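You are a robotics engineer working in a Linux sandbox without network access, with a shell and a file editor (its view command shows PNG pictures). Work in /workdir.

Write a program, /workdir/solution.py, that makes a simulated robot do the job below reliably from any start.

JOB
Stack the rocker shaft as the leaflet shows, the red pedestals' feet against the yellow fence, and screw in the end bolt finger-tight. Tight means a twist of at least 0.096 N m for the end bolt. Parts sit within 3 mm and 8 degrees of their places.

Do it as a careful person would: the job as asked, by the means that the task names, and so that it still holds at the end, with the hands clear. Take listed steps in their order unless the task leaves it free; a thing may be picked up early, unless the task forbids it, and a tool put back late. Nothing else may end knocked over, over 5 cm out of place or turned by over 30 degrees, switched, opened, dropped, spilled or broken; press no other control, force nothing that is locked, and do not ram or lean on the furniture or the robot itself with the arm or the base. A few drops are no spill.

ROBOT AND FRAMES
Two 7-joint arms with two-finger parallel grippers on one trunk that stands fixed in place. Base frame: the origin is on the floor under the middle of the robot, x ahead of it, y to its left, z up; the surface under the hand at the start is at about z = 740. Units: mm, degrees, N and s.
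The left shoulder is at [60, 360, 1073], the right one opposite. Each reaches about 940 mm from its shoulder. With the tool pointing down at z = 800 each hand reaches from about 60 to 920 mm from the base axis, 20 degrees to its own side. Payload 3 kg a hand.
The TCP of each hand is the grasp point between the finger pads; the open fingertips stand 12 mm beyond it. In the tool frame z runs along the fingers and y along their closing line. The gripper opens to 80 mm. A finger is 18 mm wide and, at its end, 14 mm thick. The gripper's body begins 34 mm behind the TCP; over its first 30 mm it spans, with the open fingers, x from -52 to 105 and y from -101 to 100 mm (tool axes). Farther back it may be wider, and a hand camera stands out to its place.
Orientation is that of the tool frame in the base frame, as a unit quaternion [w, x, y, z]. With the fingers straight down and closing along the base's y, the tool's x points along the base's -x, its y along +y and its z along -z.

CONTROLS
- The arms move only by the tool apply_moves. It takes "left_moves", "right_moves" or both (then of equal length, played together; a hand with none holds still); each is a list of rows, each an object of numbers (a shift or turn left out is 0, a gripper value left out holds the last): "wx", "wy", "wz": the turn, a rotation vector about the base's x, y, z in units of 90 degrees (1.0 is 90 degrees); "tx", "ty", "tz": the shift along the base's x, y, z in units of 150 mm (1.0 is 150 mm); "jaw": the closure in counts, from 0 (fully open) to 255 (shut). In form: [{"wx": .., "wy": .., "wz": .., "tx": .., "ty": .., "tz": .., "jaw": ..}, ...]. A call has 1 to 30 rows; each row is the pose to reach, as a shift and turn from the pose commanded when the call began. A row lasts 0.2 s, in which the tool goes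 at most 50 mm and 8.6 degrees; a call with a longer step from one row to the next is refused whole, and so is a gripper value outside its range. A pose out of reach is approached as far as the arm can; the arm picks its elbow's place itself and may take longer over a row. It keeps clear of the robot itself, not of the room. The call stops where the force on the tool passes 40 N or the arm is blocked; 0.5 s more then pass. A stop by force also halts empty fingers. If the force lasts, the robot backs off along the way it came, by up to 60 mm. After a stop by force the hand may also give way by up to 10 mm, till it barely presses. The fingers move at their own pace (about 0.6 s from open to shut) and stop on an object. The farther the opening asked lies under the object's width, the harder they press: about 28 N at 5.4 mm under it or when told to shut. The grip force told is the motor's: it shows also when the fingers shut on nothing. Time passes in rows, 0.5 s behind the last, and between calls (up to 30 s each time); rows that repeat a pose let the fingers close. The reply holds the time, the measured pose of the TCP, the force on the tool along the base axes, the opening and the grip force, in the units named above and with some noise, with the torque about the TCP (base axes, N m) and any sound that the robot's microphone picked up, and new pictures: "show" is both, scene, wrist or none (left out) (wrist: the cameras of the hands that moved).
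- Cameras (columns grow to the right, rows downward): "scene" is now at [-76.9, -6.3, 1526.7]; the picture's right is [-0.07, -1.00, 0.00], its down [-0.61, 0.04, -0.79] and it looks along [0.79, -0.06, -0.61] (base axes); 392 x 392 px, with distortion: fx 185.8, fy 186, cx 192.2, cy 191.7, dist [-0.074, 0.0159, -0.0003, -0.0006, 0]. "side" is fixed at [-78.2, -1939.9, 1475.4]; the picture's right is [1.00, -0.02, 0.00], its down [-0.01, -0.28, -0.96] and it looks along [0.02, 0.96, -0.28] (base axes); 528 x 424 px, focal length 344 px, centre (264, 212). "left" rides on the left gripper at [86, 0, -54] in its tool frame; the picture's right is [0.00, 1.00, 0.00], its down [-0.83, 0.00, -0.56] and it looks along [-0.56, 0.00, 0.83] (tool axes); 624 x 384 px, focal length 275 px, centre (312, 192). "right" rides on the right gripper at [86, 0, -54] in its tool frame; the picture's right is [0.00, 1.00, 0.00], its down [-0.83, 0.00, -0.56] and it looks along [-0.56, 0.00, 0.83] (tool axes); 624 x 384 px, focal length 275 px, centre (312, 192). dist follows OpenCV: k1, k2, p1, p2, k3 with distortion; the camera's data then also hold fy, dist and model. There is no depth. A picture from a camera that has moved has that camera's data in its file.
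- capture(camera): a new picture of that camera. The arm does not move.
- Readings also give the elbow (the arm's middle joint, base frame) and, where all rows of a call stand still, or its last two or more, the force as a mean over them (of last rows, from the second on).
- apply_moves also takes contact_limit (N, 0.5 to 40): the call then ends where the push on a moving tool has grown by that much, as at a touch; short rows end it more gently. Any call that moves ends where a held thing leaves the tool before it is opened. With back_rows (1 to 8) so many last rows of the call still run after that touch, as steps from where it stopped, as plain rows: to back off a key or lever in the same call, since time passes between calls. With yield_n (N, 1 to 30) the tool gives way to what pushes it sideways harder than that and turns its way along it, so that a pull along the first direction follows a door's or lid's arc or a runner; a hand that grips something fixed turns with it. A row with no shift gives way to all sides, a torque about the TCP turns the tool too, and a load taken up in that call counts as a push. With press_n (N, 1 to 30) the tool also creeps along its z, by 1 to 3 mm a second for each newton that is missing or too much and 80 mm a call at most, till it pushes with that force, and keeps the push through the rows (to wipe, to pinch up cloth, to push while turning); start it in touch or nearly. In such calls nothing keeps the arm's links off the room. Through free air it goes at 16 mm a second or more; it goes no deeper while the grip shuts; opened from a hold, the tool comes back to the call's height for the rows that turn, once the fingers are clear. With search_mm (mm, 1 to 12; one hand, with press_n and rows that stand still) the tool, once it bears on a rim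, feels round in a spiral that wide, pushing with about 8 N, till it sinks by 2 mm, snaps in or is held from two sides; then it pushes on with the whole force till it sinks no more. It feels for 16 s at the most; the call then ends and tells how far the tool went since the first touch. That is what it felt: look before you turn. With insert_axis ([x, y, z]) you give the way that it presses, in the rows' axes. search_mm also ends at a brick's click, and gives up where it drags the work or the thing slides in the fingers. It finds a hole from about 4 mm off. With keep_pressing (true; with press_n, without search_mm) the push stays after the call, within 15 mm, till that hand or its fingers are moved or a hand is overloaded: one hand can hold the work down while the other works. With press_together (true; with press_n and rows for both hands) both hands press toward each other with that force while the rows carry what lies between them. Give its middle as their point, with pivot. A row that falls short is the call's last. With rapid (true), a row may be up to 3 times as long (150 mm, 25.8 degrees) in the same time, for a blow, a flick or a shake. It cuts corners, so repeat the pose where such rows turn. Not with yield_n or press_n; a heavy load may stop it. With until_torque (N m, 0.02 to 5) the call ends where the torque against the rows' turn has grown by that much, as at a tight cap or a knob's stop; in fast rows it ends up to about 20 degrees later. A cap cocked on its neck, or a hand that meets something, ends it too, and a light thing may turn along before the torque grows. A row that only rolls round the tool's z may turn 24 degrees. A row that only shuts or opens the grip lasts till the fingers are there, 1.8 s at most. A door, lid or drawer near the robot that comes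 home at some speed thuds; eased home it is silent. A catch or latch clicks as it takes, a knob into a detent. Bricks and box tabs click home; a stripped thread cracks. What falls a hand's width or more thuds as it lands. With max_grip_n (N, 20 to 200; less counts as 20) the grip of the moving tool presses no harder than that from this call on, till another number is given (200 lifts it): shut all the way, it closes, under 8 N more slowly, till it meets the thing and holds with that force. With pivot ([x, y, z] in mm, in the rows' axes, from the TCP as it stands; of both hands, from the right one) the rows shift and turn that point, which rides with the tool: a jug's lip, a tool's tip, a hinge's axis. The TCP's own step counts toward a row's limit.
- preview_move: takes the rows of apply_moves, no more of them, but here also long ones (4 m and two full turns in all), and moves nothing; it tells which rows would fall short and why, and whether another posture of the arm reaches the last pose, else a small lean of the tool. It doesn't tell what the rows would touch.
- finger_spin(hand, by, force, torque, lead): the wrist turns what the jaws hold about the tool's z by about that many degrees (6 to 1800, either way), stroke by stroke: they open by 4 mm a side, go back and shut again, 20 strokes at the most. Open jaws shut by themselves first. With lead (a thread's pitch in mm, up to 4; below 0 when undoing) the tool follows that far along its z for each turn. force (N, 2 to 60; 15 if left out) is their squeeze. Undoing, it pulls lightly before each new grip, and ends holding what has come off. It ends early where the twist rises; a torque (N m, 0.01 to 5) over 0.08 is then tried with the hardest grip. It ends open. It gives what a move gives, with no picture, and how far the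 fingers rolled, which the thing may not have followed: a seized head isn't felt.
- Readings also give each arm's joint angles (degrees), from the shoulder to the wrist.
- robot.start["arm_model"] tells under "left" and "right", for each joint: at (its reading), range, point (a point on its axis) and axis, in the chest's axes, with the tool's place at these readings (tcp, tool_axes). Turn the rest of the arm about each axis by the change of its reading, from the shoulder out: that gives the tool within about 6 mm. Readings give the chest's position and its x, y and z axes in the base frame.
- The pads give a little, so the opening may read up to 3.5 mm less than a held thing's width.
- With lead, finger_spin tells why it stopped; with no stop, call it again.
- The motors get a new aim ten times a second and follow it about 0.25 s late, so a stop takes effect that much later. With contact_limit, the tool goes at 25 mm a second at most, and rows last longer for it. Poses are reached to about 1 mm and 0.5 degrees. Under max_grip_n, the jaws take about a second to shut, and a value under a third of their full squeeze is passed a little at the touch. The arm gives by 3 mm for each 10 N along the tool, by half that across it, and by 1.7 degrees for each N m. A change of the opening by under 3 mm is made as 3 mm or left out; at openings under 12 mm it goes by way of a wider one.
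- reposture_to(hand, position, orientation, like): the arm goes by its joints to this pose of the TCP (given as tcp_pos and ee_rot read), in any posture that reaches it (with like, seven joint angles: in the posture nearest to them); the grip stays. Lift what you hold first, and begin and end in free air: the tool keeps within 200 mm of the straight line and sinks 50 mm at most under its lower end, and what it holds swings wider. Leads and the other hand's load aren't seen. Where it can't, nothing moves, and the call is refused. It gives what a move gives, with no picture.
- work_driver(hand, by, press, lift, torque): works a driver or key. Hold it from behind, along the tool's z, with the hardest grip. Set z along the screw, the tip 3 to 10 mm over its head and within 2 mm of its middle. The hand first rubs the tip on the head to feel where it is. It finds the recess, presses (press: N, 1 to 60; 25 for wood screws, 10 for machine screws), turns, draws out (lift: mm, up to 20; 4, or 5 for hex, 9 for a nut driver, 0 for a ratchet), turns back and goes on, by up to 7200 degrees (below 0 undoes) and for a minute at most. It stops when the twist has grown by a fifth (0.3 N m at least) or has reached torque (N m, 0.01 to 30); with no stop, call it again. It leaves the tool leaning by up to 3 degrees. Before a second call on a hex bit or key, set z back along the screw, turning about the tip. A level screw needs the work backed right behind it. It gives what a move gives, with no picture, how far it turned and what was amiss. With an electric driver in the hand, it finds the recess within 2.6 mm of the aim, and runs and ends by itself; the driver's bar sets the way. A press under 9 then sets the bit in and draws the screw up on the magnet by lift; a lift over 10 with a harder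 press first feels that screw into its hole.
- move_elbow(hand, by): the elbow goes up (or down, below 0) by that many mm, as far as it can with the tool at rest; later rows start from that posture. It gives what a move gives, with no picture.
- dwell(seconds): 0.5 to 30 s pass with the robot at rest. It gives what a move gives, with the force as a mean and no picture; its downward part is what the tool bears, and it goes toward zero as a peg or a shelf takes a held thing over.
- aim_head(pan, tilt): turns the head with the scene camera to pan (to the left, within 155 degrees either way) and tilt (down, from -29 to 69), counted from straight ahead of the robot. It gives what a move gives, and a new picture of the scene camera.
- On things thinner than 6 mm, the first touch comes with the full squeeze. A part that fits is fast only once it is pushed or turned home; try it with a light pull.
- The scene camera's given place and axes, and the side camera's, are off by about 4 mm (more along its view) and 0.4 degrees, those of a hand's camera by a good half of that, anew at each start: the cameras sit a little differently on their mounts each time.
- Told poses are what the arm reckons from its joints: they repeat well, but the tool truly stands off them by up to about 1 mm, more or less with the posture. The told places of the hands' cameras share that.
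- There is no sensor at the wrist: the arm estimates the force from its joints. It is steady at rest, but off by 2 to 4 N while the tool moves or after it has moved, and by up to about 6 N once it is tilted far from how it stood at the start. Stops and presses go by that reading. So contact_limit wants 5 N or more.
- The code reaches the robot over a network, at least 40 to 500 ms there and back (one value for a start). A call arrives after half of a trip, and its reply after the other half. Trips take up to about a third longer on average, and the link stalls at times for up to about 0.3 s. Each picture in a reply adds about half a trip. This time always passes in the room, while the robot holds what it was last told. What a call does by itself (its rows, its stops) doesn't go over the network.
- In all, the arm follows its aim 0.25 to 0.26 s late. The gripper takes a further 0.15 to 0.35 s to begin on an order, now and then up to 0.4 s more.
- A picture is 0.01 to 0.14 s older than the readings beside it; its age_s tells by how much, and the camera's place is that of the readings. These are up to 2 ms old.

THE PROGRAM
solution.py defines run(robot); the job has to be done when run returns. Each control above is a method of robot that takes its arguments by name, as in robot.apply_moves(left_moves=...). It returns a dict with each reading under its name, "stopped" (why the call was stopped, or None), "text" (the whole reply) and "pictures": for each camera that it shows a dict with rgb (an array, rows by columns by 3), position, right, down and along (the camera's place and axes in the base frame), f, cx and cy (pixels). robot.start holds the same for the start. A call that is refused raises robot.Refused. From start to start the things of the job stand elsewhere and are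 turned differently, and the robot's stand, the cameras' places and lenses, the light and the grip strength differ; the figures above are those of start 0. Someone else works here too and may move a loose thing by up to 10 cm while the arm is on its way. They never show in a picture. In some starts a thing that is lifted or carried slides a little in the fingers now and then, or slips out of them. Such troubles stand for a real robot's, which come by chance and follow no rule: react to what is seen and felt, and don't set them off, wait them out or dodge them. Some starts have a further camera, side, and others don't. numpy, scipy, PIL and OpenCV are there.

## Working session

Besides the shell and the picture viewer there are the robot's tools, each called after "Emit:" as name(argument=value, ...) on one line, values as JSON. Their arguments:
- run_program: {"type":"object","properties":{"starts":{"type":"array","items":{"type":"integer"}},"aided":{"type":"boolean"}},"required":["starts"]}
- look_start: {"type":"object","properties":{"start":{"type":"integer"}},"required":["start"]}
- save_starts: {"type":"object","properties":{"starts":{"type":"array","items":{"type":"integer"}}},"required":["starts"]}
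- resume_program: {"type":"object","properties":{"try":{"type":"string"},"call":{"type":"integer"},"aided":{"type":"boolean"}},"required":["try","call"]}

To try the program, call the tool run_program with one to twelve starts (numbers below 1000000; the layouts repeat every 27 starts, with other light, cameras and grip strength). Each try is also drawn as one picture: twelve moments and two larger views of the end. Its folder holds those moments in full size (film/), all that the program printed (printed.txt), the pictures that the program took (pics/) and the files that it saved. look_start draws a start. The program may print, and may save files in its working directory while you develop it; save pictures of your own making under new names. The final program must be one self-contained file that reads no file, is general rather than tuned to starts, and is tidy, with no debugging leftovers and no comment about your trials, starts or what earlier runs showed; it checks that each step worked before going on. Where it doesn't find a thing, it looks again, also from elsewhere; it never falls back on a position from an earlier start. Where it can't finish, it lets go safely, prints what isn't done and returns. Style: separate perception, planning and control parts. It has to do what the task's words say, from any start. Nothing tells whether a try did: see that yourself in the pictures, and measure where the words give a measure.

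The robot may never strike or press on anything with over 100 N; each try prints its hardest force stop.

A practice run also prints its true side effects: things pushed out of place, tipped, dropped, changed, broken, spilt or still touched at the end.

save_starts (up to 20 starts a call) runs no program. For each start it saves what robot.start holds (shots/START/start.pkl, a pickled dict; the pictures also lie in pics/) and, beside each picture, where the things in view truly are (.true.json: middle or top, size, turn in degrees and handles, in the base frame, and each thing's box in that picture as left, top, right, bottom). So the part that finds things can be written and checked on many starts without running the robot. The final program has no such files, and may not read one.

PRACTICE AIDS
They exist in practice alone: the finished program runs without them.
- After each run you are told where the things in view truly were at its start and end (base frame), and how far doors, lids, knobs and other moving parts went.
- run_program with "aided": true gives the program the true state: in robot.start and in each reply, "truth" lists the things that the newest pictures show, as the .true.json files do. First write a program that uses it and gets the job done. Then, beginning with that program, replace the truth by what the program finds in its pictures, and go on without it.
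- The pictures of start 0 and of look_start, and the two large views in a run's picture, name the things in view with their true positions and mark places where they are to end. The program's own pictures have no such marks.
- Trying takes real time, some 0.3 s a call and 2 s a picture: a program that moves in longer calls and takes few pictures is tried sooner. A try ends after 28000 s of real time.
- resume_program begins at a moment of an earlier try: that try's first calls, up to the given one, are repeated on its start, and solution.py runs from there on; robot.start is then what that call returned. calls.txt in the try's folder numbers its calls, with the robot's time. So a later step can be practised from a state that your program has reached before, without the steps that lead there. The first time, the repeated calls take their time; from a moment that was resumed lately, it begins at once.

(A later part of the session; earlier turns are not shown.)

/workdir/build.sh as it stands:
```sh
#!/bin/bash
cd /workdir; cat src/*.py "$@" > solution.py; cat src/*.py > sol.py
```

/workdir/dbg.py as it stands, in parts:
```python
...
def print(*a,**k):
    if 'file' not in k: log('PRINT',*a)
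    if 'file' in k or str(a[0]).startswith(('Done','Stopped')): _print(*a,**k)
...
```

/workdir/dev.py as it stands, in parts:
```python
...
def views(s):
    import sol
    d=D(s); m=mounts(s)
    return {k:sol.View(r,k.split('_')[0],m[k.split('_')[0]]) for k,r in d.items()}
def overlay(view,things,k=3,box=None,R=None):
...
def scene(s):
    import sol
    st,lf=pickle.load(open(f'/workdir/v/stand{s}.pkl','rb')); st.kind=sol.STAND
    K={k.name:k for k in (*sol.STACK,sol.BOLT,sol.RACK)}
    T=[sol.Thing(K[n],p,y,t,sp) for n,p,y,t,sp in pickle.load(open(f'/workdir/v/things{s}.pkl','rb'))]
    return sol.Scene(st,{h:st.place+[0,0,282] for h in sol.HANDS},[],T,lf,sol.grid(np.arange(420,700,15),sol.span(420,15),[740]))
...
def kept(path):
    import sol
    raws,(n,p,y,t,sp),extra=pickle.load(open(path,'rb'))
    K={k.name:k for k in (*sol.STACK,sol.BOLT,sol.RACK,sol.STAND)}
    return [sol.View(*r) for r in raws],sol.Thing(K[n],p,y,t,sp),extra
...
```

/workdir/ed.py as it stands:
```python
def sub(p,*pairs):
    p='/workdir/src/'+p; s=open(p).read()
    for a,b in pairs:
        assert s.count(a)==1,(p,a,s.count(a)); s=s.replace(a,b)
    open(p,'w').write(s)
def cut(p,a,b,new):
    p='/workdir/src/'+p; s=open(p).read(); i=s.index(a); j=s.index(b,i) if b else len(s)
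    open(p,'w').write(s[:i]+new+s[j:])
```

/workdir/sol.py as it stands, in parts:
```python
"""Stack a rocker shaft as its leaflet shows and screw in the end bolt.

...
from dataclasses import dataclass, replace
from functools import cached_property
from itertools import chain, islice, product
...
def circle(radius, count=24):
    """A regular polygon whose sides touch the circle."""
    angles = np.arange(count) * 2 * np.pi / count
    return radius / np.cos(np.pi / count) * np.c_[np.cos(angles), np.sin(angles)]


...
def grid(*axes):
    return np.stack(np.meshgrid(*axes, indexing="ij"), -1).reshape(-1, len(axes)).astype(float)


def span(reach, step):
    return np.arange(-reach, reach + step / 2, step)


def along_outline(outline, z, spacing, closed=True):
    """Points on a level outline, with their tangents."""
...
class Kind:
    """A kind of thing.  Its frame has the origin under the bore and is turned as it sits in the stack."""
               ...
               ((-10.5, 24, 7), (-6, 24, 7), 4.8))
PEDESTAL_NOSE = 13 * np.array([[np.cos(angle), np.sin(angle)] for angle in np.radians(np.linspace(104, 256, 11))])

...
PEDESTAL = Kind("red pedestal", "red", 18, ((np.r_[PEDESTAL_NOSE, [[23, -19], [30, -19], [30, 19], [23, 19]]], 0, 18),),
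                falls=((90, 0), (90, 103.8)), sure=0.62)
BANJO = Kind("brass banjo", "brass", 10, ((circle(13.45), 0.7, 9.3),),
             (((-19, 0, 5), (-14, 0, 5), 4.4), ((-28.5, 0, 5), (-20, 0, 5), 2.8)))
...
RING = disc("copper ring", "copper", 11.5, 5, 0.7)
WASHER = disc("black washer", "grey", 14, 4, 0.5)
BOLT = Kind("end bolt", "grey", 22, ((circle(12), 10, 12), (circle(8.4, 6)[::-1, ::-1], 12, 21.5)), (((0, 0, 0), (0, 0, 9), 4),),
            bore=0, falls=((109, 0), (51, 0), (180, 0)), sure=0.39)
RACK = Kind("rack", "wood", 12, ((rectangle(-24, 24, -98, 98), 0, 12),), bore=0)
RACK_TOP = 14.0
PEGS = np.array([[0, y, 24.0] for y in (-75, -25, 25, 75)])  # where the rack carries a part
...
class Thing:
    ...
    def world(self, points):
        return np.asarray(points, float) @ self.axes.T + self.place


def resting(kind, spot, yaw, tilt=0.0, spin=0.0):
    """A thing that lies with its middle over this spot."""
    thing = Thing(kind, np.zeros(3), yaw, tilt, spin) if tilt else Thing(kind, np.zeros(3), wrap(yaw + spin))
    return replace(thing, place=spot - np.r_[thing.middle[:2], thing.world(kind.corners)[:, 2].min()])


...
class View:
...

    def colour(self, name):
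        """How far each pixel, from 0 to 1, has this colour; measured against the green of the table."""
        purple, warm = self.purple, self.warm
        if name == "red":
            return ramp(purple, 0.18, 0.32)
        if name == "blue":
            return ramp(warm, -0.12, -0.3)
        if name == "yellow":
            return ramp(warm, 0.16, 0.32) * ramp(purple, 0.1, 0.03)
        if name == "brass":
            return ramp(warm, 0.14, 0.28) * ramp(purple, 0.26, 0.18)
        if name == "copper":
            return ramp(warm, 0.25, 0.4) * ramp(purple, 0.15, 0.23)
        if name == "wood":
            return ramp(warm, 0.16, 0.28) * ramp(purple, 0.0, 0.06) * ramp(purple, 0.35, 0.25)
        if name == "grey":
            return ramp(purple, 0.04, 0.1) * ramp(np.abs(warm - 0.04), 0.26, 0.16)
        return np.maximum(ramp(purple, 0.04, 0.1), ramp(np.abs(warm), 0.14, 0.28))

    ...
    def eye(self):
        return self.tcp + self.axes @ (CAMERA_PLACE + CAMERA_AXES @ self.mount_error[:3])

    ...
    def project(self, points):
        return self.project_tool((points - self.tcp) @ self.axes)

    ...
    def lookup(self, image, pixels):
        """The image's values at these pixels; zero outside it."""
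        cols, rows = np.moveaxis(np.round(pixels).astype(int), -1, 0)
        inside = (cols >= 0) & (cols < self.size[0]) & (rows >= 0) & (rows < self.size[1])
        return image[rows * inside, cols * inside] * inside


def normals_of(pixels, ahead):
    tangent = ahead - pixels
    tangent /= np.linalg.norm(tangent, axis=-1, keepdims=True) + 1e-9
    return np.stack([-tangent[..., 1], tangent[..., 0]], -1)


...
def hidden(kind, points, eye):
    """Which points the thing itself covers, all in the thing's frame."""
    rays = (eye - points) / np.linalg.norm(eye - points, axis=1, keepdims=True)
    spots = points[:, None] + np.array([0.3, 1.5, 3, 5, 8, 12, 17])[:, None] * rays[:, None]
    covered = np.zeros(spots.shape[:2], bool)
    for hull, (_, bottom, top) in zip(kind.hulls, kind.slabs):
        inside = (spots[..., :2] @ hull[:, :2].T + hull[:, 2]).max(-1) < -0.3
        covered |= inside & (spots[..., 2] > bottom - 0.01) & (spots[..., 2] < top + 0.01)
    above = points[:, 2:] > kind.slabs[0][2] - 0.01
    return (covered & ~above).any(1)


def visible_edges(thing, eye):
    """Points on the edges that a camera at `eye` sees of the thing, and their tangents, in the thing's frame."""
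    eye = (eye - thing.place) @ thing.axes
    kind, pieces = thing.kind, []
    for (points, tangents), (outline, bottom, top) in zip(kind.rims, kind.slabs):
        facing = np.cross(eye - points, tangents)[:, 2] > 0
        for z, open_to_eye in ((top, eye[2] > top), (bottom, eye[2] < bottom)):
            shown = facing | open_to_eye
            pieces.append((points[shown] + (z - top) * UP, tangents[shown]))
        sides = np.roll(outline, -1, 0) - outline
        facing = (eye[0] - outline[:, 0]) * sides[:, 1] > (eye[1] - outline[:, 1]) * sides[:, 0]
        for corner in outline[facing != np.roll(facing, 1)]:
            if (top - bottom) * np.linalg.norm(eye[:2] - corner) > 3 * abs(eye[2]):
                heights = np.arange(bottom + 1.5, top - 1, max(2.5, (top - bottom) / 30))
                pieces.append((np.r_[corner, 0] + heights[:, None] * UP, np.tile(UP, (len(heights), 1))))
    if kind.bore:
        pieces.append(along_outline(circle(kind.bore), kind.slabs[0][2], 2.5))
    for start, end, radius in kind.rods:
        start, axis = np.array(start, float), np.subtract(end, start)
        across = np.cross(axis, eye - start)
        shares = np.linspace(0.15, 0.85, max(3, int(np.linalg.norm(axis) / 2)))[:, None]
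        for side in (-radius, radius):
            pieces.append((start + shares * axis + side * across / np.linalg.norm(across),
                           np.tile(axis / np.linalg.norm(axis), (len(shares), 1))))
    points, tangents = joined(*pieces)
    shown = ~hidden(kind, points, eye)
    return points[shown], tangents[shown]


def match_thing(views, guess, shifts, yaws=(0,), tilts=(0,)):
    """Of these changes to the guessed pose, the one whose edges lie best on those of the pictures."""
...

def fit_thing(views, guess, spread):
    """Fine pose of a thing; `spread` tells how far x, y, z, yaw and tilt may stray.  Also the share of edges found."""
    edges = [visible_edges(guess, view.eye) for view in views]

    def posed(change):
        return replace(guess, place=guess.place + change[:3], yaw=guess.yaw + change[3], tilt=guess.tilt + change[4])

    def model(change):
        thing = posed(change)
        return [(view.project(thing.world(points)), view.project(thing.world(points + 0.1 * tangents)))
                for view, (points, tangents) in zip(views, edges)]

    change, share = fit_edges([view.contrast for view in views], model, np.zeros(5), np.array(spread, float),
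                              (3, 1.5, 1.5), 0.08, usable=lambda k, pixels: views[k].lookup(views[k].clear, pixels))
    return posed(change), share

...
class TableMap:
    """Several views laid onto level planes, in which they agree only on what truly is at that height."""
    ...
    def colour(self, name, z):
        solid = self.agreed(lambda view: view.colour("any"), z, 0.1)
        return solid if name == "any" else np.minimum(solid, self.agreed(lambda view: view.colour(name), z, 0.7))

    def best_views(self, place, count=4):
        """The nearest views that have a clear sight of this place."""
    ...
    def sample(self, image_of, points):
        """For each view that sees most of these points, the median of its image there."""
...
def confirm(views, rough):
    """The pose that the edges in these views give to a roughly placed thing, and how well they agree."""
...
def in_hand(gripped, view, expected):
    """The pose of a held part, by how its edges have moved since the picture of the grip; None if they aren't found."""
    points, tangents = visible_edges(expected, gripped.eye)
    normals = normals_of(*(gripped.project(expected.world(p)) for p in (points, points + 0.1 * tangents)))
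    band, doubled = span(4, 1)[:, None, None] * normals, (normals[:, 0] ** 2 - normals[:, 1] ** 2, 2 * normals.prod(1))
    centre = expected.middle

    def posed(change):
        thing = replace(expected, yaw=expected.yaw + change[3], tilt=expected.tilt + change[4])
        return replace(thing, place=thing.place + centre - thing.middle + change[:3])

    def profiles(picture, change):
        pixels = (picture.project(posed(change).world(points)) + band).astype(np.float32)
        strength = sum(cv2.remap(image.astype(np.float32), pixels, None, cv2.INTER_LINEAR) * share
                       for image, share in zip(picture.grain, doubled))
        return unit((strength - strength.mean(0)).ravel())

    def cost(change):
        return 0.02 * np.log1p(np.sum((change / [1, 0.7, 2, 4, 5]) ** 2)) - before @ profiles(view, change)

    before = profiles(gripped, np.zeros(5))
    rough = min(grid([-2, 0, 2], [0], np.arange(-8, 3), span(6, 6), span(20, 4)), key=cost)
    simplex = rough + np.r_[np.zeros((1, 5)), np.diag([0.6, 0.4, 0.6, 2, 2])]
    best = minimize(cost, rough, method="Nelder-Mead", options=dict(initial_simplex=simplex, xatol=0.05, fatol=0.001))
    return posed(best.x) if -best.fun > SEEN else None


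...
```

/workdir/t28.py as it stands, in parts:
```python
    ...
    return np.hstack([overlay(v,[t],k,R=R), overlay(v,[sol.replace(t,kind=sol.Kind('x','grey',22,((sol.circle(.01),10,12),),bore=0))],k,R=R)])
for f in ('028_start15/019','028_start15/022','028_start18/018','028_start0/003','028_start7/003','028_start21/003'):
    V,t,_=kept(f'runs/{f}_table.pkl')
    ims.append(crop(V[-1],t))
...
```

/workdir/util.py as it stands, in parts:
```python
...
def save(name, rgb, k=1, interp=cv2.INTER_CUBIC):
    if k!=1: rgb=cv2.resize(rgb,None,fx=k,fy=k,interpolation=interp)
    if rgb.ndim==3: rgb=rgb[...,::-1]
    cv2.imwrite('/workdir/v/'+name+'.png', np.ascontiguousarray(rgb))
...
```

View /workdir/v/a.png

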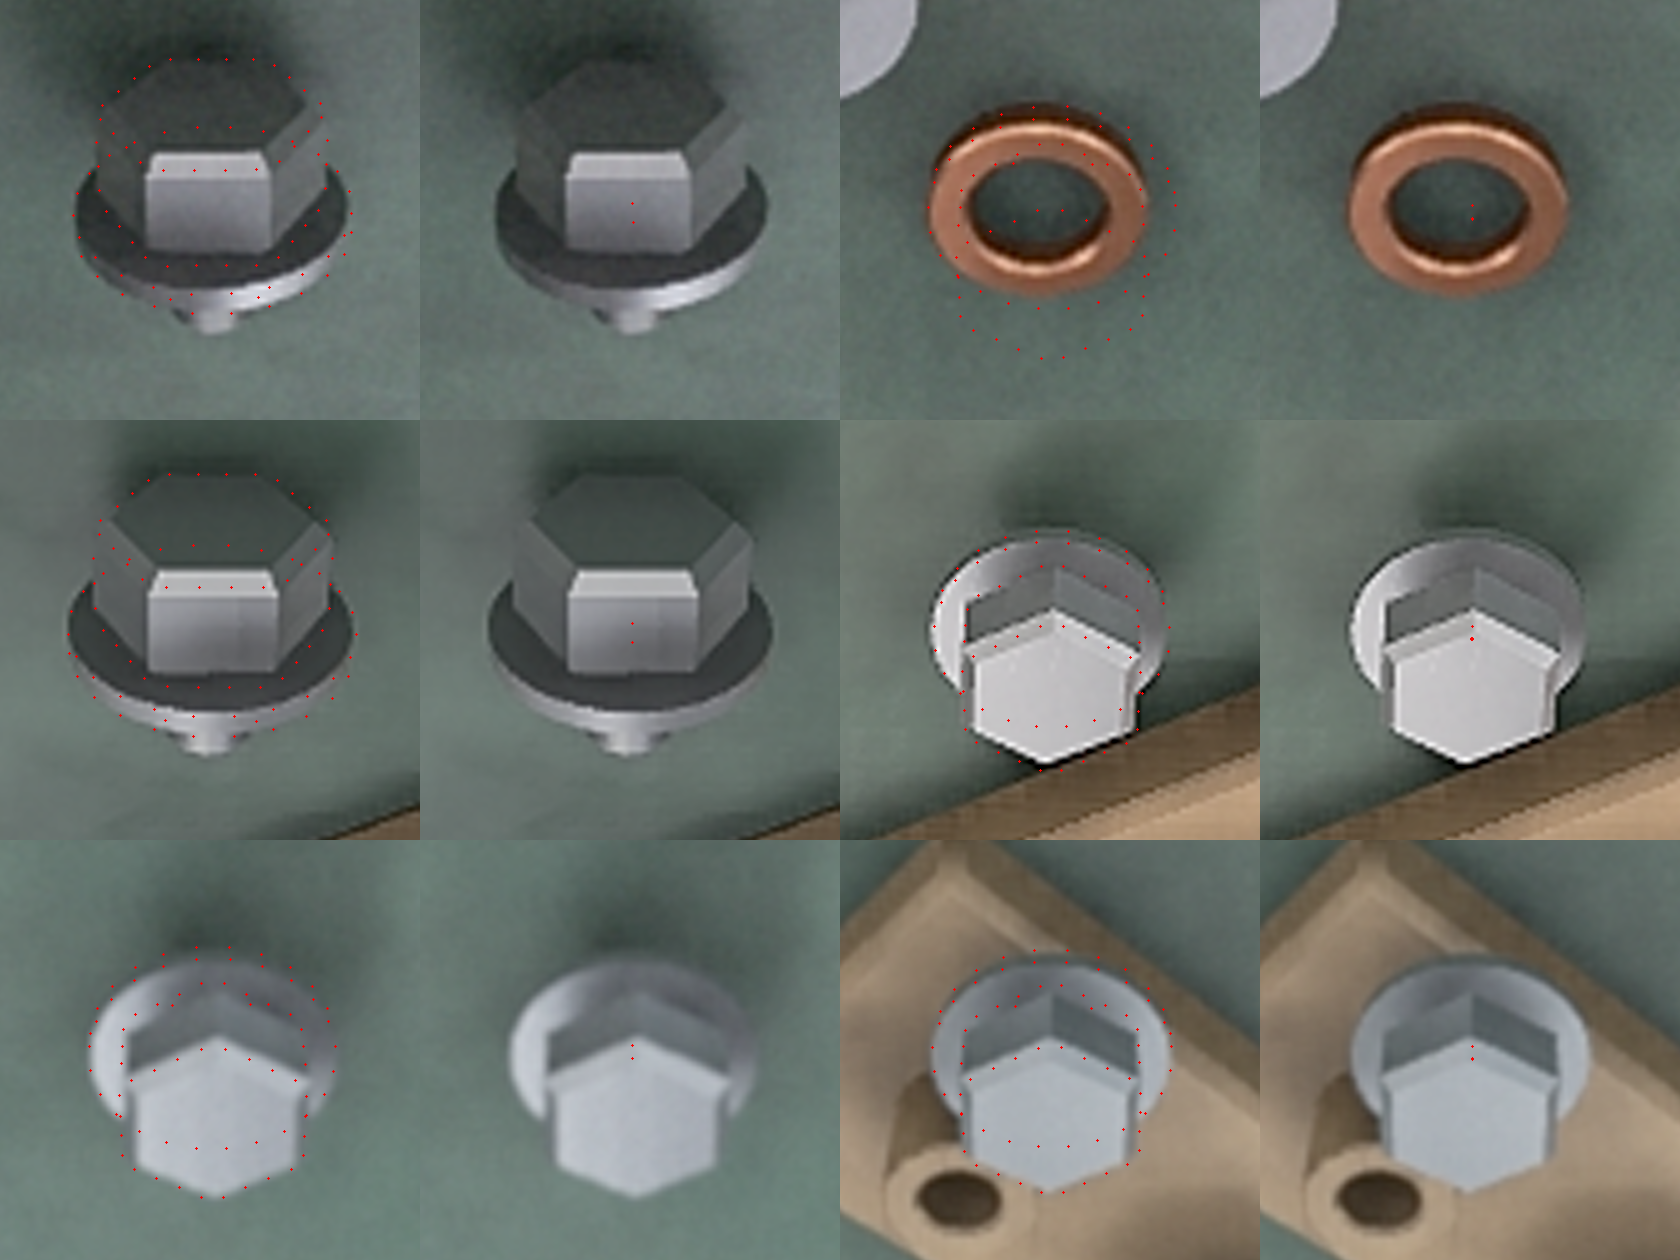

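```bash
cd /workdir; export OMP_NUM_THREADS=1; python3 - <<'E'
from ed import *
sub('d_fit.py',("""    above = points[:, 2:] > kind.slabs[0][2] - 0.01
    return (covered & ~above).any(1)""","    return covered.any(1)"),
("pieces.append(along_outline(circle(kind.bore), kind.slabs[0][2], 2.5))","pieces.append(along_outline(circle(kind.bore), kind.slabs[0][2 if eye[2] > 0 else 1], 2.5))"))
E
./build.sh dbg.py; cat > t29.py <<'E'
from dev import *
import sol
from sol import *
def K(p):
    rf,f0,f1,a,h1,a2,h2,rs,s0,rp=p
    hexa=lambda r:circle(r,6)[::-1,::-1]
    return Kind('end bolt','grey',22,((circle(rf),f0,f1),(hexa(a),f1,h1),(hexa(a2),h2-.01,h2)),(((0,0,s0),(0,0,f0),rs),((0,0,0),(0,0,s0),rp)),bore=0)
data=[kept(f'runs/{f}_table.pkl')[:2] for f in ('028_start15/019','028_start18/018','028_start0/003','028_start7/003','028_start21/003')]
p=np.array([11.5,10,12,8,20.3,6.9,22,4,3,2.5])
def posed(k,t,q): return replace(t,kind=k,place=t.place+q[:3]*[1,1,abs(t.tilt)>1],yaw=t.yaw+q[3])
def sc(V,t):
    s=0
    for v in V:
        pts,tg=visible_edges(t,v.eye); a,b=(v.project(t.world(x)) for x in (pts,pts+.1*tg)); n=normals_of(a,b)
        if not hasattr(v,'g'):
            sm=cv2.GaussianBlur(v.contrast,(0,0),.6); v.g=[cv2.Sobel(sm,-1,*o)/8 for o in ((1,0),(0,1))]
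        g=[cv2.remap(im,a[None].astype(np.float32),None,cv2.INTER_CUBIC)[0] for im in v.g]
        s+=np.sqrt(np.linalg.norm(g[0]*n[:,:1]+g[1]*n[:,1:],axis=1)).mean()
    return s
Q=[np.zeros(4) for _ in data]
for it in range(4):
    k=K(p)
    for i,(V,t) in enumerate(data):
        st=max((Q[i]+d for d in grid(span(1,1),span(1,1),span(1,1),[0])),key=lambda q:sc(V,posed(k,t,q))) if it==0 else Q[i]
        Q[i]=minimize(lambda q:-sc(V,posed(k,t,q)),st,method='Nelder-Mead',options=dict(initial_simplex=st+np.r_[np.zeros((1,4)),np.diag([.4,.4,.4,2])],maxfev=120)).x
    for j in range(len(p)):
        ds=span(.8,.1); v=[sum(sc(V,posed(K(p+d*np.eye(10)[j]),t,q)) for (V,t),q in zip(data,Q)) for d in ds]; p[j]+=ds[np.argmax(v)]
    print(p,np.array(Q).round(1).tolist())
k=K(p); ims=[overlay(V[-1],[posed(k,t,q)],6,R=(42,42)) for (V,t),q in zip(data,Q)]
print([round(match_thing(V,posed(k,t,q),np.zeros((1,3)))[1],2) for (V,t),q in zip(data,Q)])
save('a',np.vstack([np.hstack(ims[:2]),np.hstack(ims[2:4])]))
E
python3 t29.py
```

```text
[11.9 10.  12.2  8.3 20.6  7.2 21.9  3.4  3.   2.1] [[-0.8, 0.0, -0.8, -0.7], [-0.6, 0.5, -0.8, 0.7], [0.2, 0.3, -0.4, -1.8], [-0.2, 0.3, -0.5, -1.3], [0.0, 0.3, -0.7, -1.4]]
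[11.9  9.6 12.3  8.3 20.6  7.2 21.9  3.4  3.8  2.3] [[-1.1, -0.1, -1.1, -0.8], [-0.5, 1.0, -1.2, -0.6], [0.1, 0.1, -0.0, -2.7], [-0.5, 0.3, -0.2, -1.4], [0.2, 0.4, -0.7, -0.6]]
[11.9  9.6 12.3  8.3 20.6  7.2 21.9  3.4  4.6  2.3] [[-1.1, -0.1, -1.2, -0.8], [-0.6, 1.0, -1.2, -0.5], [0.1, 0.1, -0.1, -2.6], [-0.5, 0.3, -0.2, -1.4], [0.2, 0.4, -0.4, -0.5]]
[11.9  9.6 12.3  8.3 20.6  7.2 21.9  2.6  4.6  2.3] [[-1.1, -0.1, -1.2, -0.8], [-0.6, 1.0, -1.2, -0.5], [0.1, 0.1, -0.0, -2.6], [-0.5, 0.3, -0.1, -1.4], [0.2, 0.4, -0.4, -0.5]]
[np.float64(0.49), np.float64(0.52), np.float64(0.6), np.float64(0.51), np.float64(0.56)]
```

View /workdir/v/a.png

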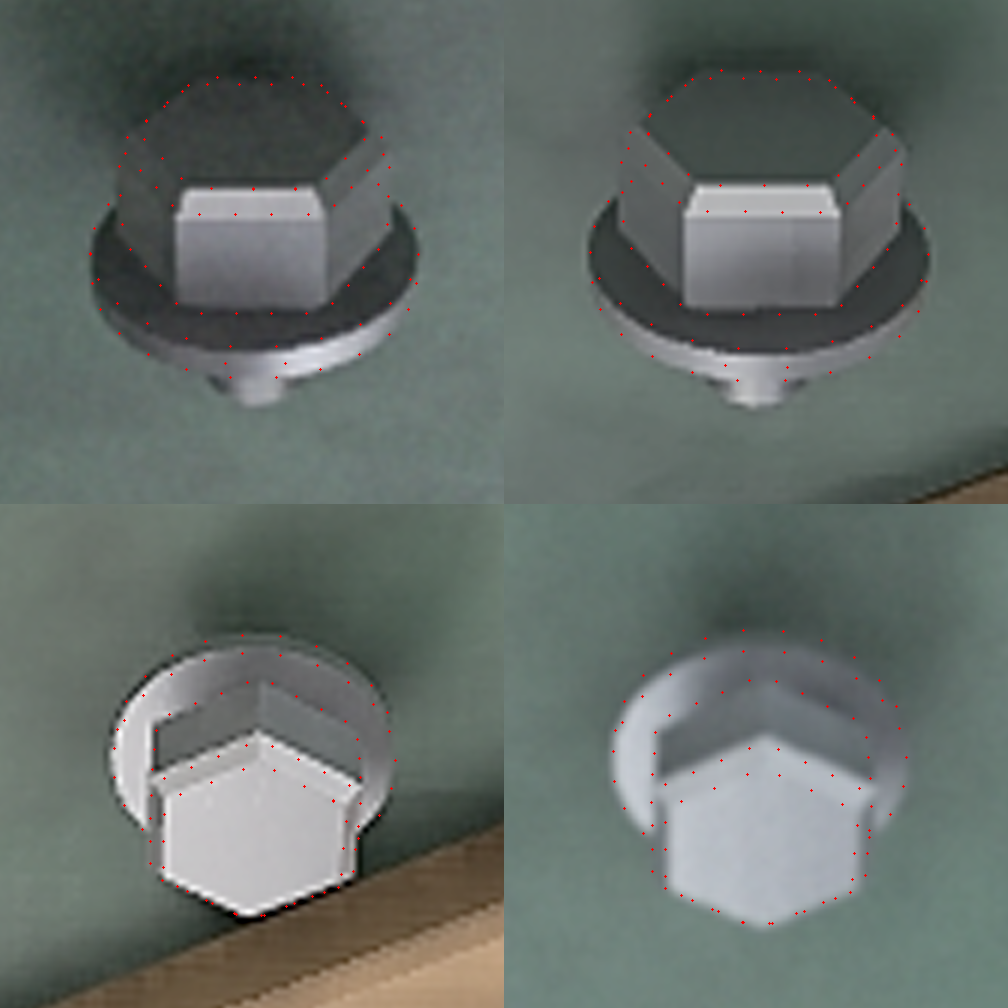

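```bash
cd /workdir; export OMP_NUM_THREADS=1; cat t7.py; python3 - <<'E'
from ed import *
cut('b_parts.py','BOLT = Kind(','RACK = Kind','''BOLT = Kind("end bolt", "grey", 22, ((circle(11.8), 9.8, 12.2), (HEXAGON * 8.3, 12.2, 20.6), (HEXAGON * 7.2, 21.85, 21.9)),
            (((0, 0, 3.5), (0, 0, 9.5), 3.8), ((0, 0, 0), (0, 0, 3), 2.3)), bore=0, falls=((109, 0), (51, 0), (180, 0)), sure=0.39)
''')
sub('b_parts.py',("PEDESTAL_NOSE =","HEXAGON = circle(1, 6)[::-1, ::-1]\nPEDESTAL_NOSE ="))
sub('d_fit.py',("""        for corner in outline[facing != np.roll(facing, 1)]:
""","""        sharp = (unit_sides * np.roll(unit_sides, 1, 0)).sum(1) < 0.55
        for corner in outline[(facing != np.roll(facing, 1)) | facing & sharp]:
"""),
("""        facing = (eye[0] - outline[:, 0])""","""        unit_sides = sides / np.linalg.norm(sides, axis=1, keepdims=True)
        facing = (eye[0] - outline[:, 0])"""),
("""def fit_thing(""",'''def colour_share(views, thing):
    """How much of the thing has its colour in these pictures."""
    points = thing.middle + 0.85 * (thing.world(thing.kind.cloud) - thing.middle)
    shown, clear = np.sum([[view.lookup(image, view.project(points)).sum() for image in (view.colour(thing.kind.colour) * view.clear, view.clear)]
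                           for view in views], 0)
    return shown / max(clear, 1)


def fit_thing('''))
sub('c_view.py',("    def colour(self, name):","    @cache\n    def colour(self, name):"))
sub('a_base.py',("import cached_property","import cache, cached_property"))
E
./build.sh dbg.py; cat > t30.py <<'E'
from dev import *
import sol, collections
from sol import *
R=collections.defaultdict(list)
for f in sorted(glob.glob('runs/027_start?/*_table.pkl'))+sorted(glob.glob('runs/028_start*/*_table.pkl')):
    V,t,_=kept(f); g,s=confirm(V,t)
    if t.kind is BOLT and '028' in f: print(f[5:-10],t.tilt,'%.2f %.2f'%(s,colour_share(V,g)),end=' | ')
    else: R[t.kind.name].append((s,colour_share(V,g)))
print()
for k,v in R.items(): v=np.array(v); print(k,np.percentile(v[:,0],[0,10,50]),np.percentile(v[:,1],[0,10,50]))
R=collections.defaultdict(list)
for s in range(0,27,2):
    sc=scene(s); m=TableMap(list(views(s).values()),sc.stand,0)
    for t in sc.things: V=m.best_views(t.place); R[t.kind.name].append((match_thing(V,t,np.zeros((1,3)))[1],colour_share(V,t)))
for k,v in R.items(): v=np.array(v); print(k,np.percentile(v[:,0],[0,10,50]),np.percentile(v[:,1],[0,10,50]))
E
python3 t30.py
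```

```text
from dev import *
from sol import *
import time,sys
from multiprocessing import Pool
def one(s):
    V=views(s); t0=time.time(); st,_=pickle.load(open(f'v/stand{s}.pkl','rb')); st.kind=STAND
    M=TableMap(list(V.values()),st,0); sur,lf=find_surroundings(M); T=find_things(M,sur,list(STACK)+[BOLT]); pickle.dump((st,lf),open(f'v/stand{s}.pkl','wb'))
    pickle.dump([(t.kind.name,t.place,t.yaw,t.tilt,t.spin) for t in T],open(f'v/things{s}.pkl','wb'))
    o=f'{s} n={len(T)} leaf {lf[:,0].min()-st.place[0]:.0f}@{lf[lf[:,0].argmin(),1]:.0f} t {time.time()-t0:.1f}'
    for t in filter(None,map(true_thing,things(D(s)))):
        c=[u for u in T if u.kind is t.kind]
        if not c: o+=' MISSING '+t.kind.name+str(t.place); continue
        u=min(c,key=lambda u:np.linalg.norm(u.place-t.place)); d=np.linalg.norm((u.place-t.place)[:2]); dy=0 if t.kind.round or t.kind is BOLT else wrap(u.yaw-t.yaw)
        if d>4+8*(t.tilt>0) or abs(dy)>6: o+=f' [{t.kind.name} {t.place[:2].round()} d={d:.0f} dy={dy:.0f} u={u.place[:2].round()} {u.score:.2f}]'
    return o+' '+' '.join('%.2f'%min([u.score for u in T if u.kind is k]+[9]) for k in (PEDESTAL,SPRING,BANJO,BLACK_ROCKER,SILVER_ROCKER,RING,WASHER,BOLT))+''.join(f' {u.kind.name} {u.yaw:.0f} {u.tilt}' for u in T if u.tilt)
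cv2.setNumThreads(1)
with Pool(2) as p:
    for l in p.imap(one,list(map(int,sys.argv[1:])) or range(27)): print(l)
Still running in the background as job /tmp/bash_jobs.1000/0ab23b247792 (pid 5706).
```

```bash
cd /workdir; free -m; ps aux --sort=-%cpu | head -5 | cut -c1-160; cat /tmp/bash_jobs.1000/0ab23b247792/stdout | tail -n +20; kill -- -$(cat /tmp/bash_jobs.1000/0ab23b247792/pid)
```

```text
               total        used        free      shared  buff/cache   available
Mem:            3984         234        3851          13          46        3750
Swap:              0           0           0
USER       PID %CPU %MEM    VSZ   RSS TTY      STAT START   TIME COMMAND
root        51  4.2  0.0      0     0 ?        S    16:26  11:09 [kswapd0]
root         1  0.3  0.3  66348 13804 ?        S<Ll 16:26   1:01 /process_api --firecracker-init --addr 0.0.0.0:2024 --max-ws-buffer-size 32768 --block-local-co
root      5466  0.2  0.0      0     0 ?        I    20:19   0:04 [kworker/0:0-virtio_vsock]
bash: kill: (-5706) - No such process
```

```bash
cd /workdir; export OMP_NUM_THREADS=1; python3 - <<'E'
from ed import *
sub('c_view.py',("    @cache\n    def colour(self, name):","    def colour(self, name):"))
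sub('a_base.py',("import cache, cached_property","import cached_property"))
E
./build.sh dbg.py; /usr/bin/time -v python3 t30.py 2>&1 | egrep -v "^\s" ; ps aux | grep -v "\[" | cut -c1-250
```

```text
bash: line 155: /usr/bin/time: No such file or directory
USER       PID %CPU %MEM    VSZ   RSS TTY      STAT START   TIME COMMAND
root         1  0.3  0.3  66348 13804 ?        S<Ll 16:26   1:01 /process_api --firecracker-init --addr 0.0.0.0:2024 --max-ws-buffer-size 32768 --block-local-connections --log-vsock-port 5002 --control-vsock-port 5001 --listen-vsock-port 2024 --tcp-r
root       445  0.0  0.0   5556  1116 ?        Sl   16:26   0:02 line_io_tools/binary_backend --uid 1000 --gid 1000 --startup-timeout 60 --env {"AWS_CA_BUNDLE": "/etc/ssl/certs/ca-certificates.crt", "CLOUDSDK_CORE_CUSTOM_CA_CERTS_FILE": "/etc/ssl/cer
agent      446  0.0  0.0   6100  3596 ?        Ss   16:26   0:01 bash /dev/fd/3
agent     5754  0.0  0.0   6100  3332 ?        S    20:49   0:00 bash /dev/fd/3
agent     5755  0.0  0.0   5840  3164 ?        S    20:49   0:00 bash /dev/fd/3
agent     5763  0.0  0.1   7112  4220 ?        R    20:49   0:00 ps aux
agent     5765  0.0  0.0   7696  3344 ?        S    20:49   0:00 cut -c1-250
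```

```bash
cd /workdir; export OMP_NUM_THREADS=1; time python3 t30.py
```

```text
028_start0/002 0.0 0.62 1.00 | 028_start0/003 0.0 0.58 1.00 | 028_start15/002 180 0.26 0.54 | 028_start15/003 109 0.18 0.19 | 028_start15/004 51 0.05 0.00 | 028_start15/009 109 0.15 0.31 | 028_start15/010 51 0.23 0.25 | 028_start15/011 51 0.20 0.29 | 028_start15/014 0.0 0.21 0.44 | 028_start15/017 180 0.21 0.60 | 028_start15/018 109 0.43 0.68 | 028_start15/019 109 0.44 0.63 | 028_start15/020 51 0.13 0.43 | 028_start15/021 0.0 0.53 0.08 | 028_start15/022 0.0 0.35 0.11 | 028_start18/002 180 0.24 0.39 | 028_start18/003 51 0.27 0.48 | 028_start18/008 0.0 0.42 0.73 | 028_start18/009 51 0.45 0.65 | 028_start18/010 51 0.36 0.69 | 028_start18/011 0.0 0.41 0.73 | 028_start18/012 180 0.40 0.56 | 028_start18/013 0.0 0.36 0.62 | 028_start18/014 51 0.45 0.77 | 028_start18/015 51 0.35 0.70 | 028_start18/017 109 0.47 0.77 | 028_start18/018 109 0.48 0.77 | 028_start18/019 51 0.33 0.99 | 028_start18/020 0.0 0.38 1.00 | 028_start18/021 0.0 0.27 0.99 | 028_start21/002 0.0 0.57 1.00 | 028_start21/003 0.0 0.55 1.00 | 028_start4/002 109 0.20 0.34 | 028_start4/003 51 0.09 0.00 | 028_start4/005 109 0.18 0.29 | 028_start4/006 51 0.03 0.00 | 028_start4/008 109 0.22 0.27 | 028_start4/009 51 0.03 0.00 | 028_start4/011 109 0.21 0.38 | 028_start4/012 51 0.08 0.00 | 028_start4/013 51 0.06 0.00 | 028_start4/015 109 0.19 0.29 | 028_start4/016 51 0.09 0.00 | 028_start7/002 0.0 0.51 1.00 | 028_start7/003 0.0 0.50 1.00 | 
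silver rocker [0.55 0.57 0.59] [0.74 0.75 0.78]
red pedestal [0.06 0.77 0.84] [0.   0.89 0.9 ]
black rocker [0.54 0.6  0.64] [0.72 0.74 0.78]
blue spring [0.55 0.61 0.66] [0.67 0.79 0.87]
copper ring [0.76 0.76 0.79] [0.16 0.18 0.27]
brass banjo [0.75 0.76 0.77] [0.95 0.95 0.96]
black washer [0.01 0.44 0.74] [0.   0.57 0.96]
end bolt [0.51 0.55 0.58] [0.99 1.   1.  ]
red pedestal [0.71 0.74 0.79] [0.85 0.93 0.97]
rack [0.65 0.67 0.73] [0.68 0.69 0.75]
black washer [0.61 0.61 0.65] [0.95 0.96 0.97]
copper ring [0.5  0.52 0.58] [0.06 0.06 0.17]
blue spring [0.56 0.6  0.65] [0.76 0.76 0.83]
silver rocker [0.52 0.55 0.6 ] [0.81 0.91 0.95]
black rocker [0.42 0.53 0.57] [0.64 0.75 0.83]
brass banjo [0.65 0.67 0.72] [0.52 0.56 0.97]
end bolt [0.19 0.28 0.46] [0.25 0.54 0.99]
real	0m33.960s
user	0m31.937s
sys	0m1.504s
```

```bash
cd /workdir; export OMP_NUM_THREADS=1; cat > t31.py <<'E'
from dev import *
import sol, collections
from sol import *
ims=[]
for f in ('028_start18/019','028_start18/020','028_start18/021','028_start15/020'):
    V,t,_=kept(f'runs/{f}_table.pkl'); o=[]
    for fall in ((0,0),*BOLT.falls):
        tr=max((match_thing(V,resting(BOLT,t.spot*[1,1,0]+[0,0,740],y,*fall),grid(span(14,2),span(14,2),[0])) for y in range(0,360,15)),key=lambda a:a[1])
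        o.append(confirm(V,tr[0]))
    print(f,[(a.tilt,round(a.yaw),round(s,2),round(colour_share(V,a),2)) for a,s in o])
    ims.append(overlay(V[-1],[max(o,key=lambda a:a[1])[0]],5,R=(50,50)))
save('a',np.vstack([np.hstack(ims[:2]),np.hstack(ims[2:4])]))
R=collections.defaultdict(list)
for s in range(0,27,2):
    sc=scene(s); m=TableMap(list(views(s).values()),sc.stand,0)
    for t in sc.things:
        if t.kind in (RING,BANJO,RACK,WASHER,PEDESTAL):
            r={RING:9.3,BANJO:10,RACK:16,WASHER:10.5,PEDESTAL:10}[t.kind]
            pts=t.middle+np.c_[circle(r),np.full(24,t.kind.height/2)]
            R[t.kind.name]+=list(zip(*[m.sample(lambda v:getattr(v,c),pts) for c in ('purple','warm','light')]))
        if t.kind is RACK:
            for p in t.world(PEGS):
                if min(np.linalg.norm(u.place-p) for u in sc.things)>10:
                    pts=p+np.c_[circle(9.3),np.full(24,5)]
                    R['empty']+=list(zip(*[m.sample(lambda v:getattr(v,c),pts) for c in ('purple','warm','light')]))
                    V=m.best_views(p); R['emptyscore'].append([match_thing(V,Thing(k,p),grid(span(3,.5),span(3,.5),[0]))[1] for k in (RING,WASHER)])
for k,v in R.items(): print(k,np.percentile(v,[1,10,50,90,99],axis=0).T.round(2).tolist())
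E
python3 t31.py
```

```text
028_start18/019 [(0.0, 123, np.float64(0.37), np.float64(0.78)), (109, 120, np.float64(0.33), np.float64(1.0)), (51, -8, np.float64(0.46), np.float64(1.0)), (180, 327, np.float64(0.5), np.float64(0.99))]
028_start18/020 [(0.0, 132, np.float64(0.36), np.float64(1.0)), (109, 123, np.float64(0.45), np.float64(1.0)), (51, 0, np.float64(0.46), np.float64(1.0)), (180, 330, np.float64(0.47), np.float64(1.0))]
028_start18/021 [(0.0, 72, np.float64(0.27), np.float64(0.99)), (109, 122, np.float64(0.4), np.float64(1.0)), (51, -6, np.float64(0.4), np.float64(1.0)), (180, 342, np.float64(0.4), np.float64(1.0))]
028_start15/020 [(0.0, 141, np.float64(0.62), np.float64(0.05)), (109, 171, np.float64(0.37), np.float64(0.05)), (51, 303, np.float64(0.37), np.float64(0.1)), (180, 327, np.float64(0.65), np.float64(0.04))]
red pedestal [[0.29, 0.32, 0.36, 0.38, 0.39], [0.21, 0.24, 0.31, 0.35, 0.36], [-0.38, -0.28, -0.15, 0.03, 0.18]]
rack [[0.09, 0.1, 0.11, 0.13, 0.14], [0.22, 0.23, 0.26, 0.28, 0.28], [-0.12, -0.07, 0.09, 0.2, 0.32]]
empty [[0.09, 0.1, 0.11, 0.12, 0.13], [0.17, 0.19, 0.22, 0.27, 0.28], [-0.11, 0.02, 0.17, 0.27, 0.33]]
emptyscore [[0.21, 0.26, 0.28, 0.32, 0.35], [0.27, 0.29, 0.3, 0.33, 0.35]]
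black washer [[0.12, 0.13, 0.14, 0.16, 0.16], [0.05, 0.06, 0.07, 0.11, 0.14], [-0.81, -0.6, -0.28, 0.03, 0.24]]
copper ring [[0.1, 0.14, 0.17, 0.19, 0.2], [0.21, 0.25, 0.36, 0.4, 0.42], [-0.48, -0.3, -0.01, 0.47, 0.74]]
brass banjo [[-0.06, -0.03, -0.02, 0.03, 0.1], [0.08, 0.14, 0.34, 0.4, 0.41], [-0.13, 0.03, 0.53, 0.81, 0.91]]
```

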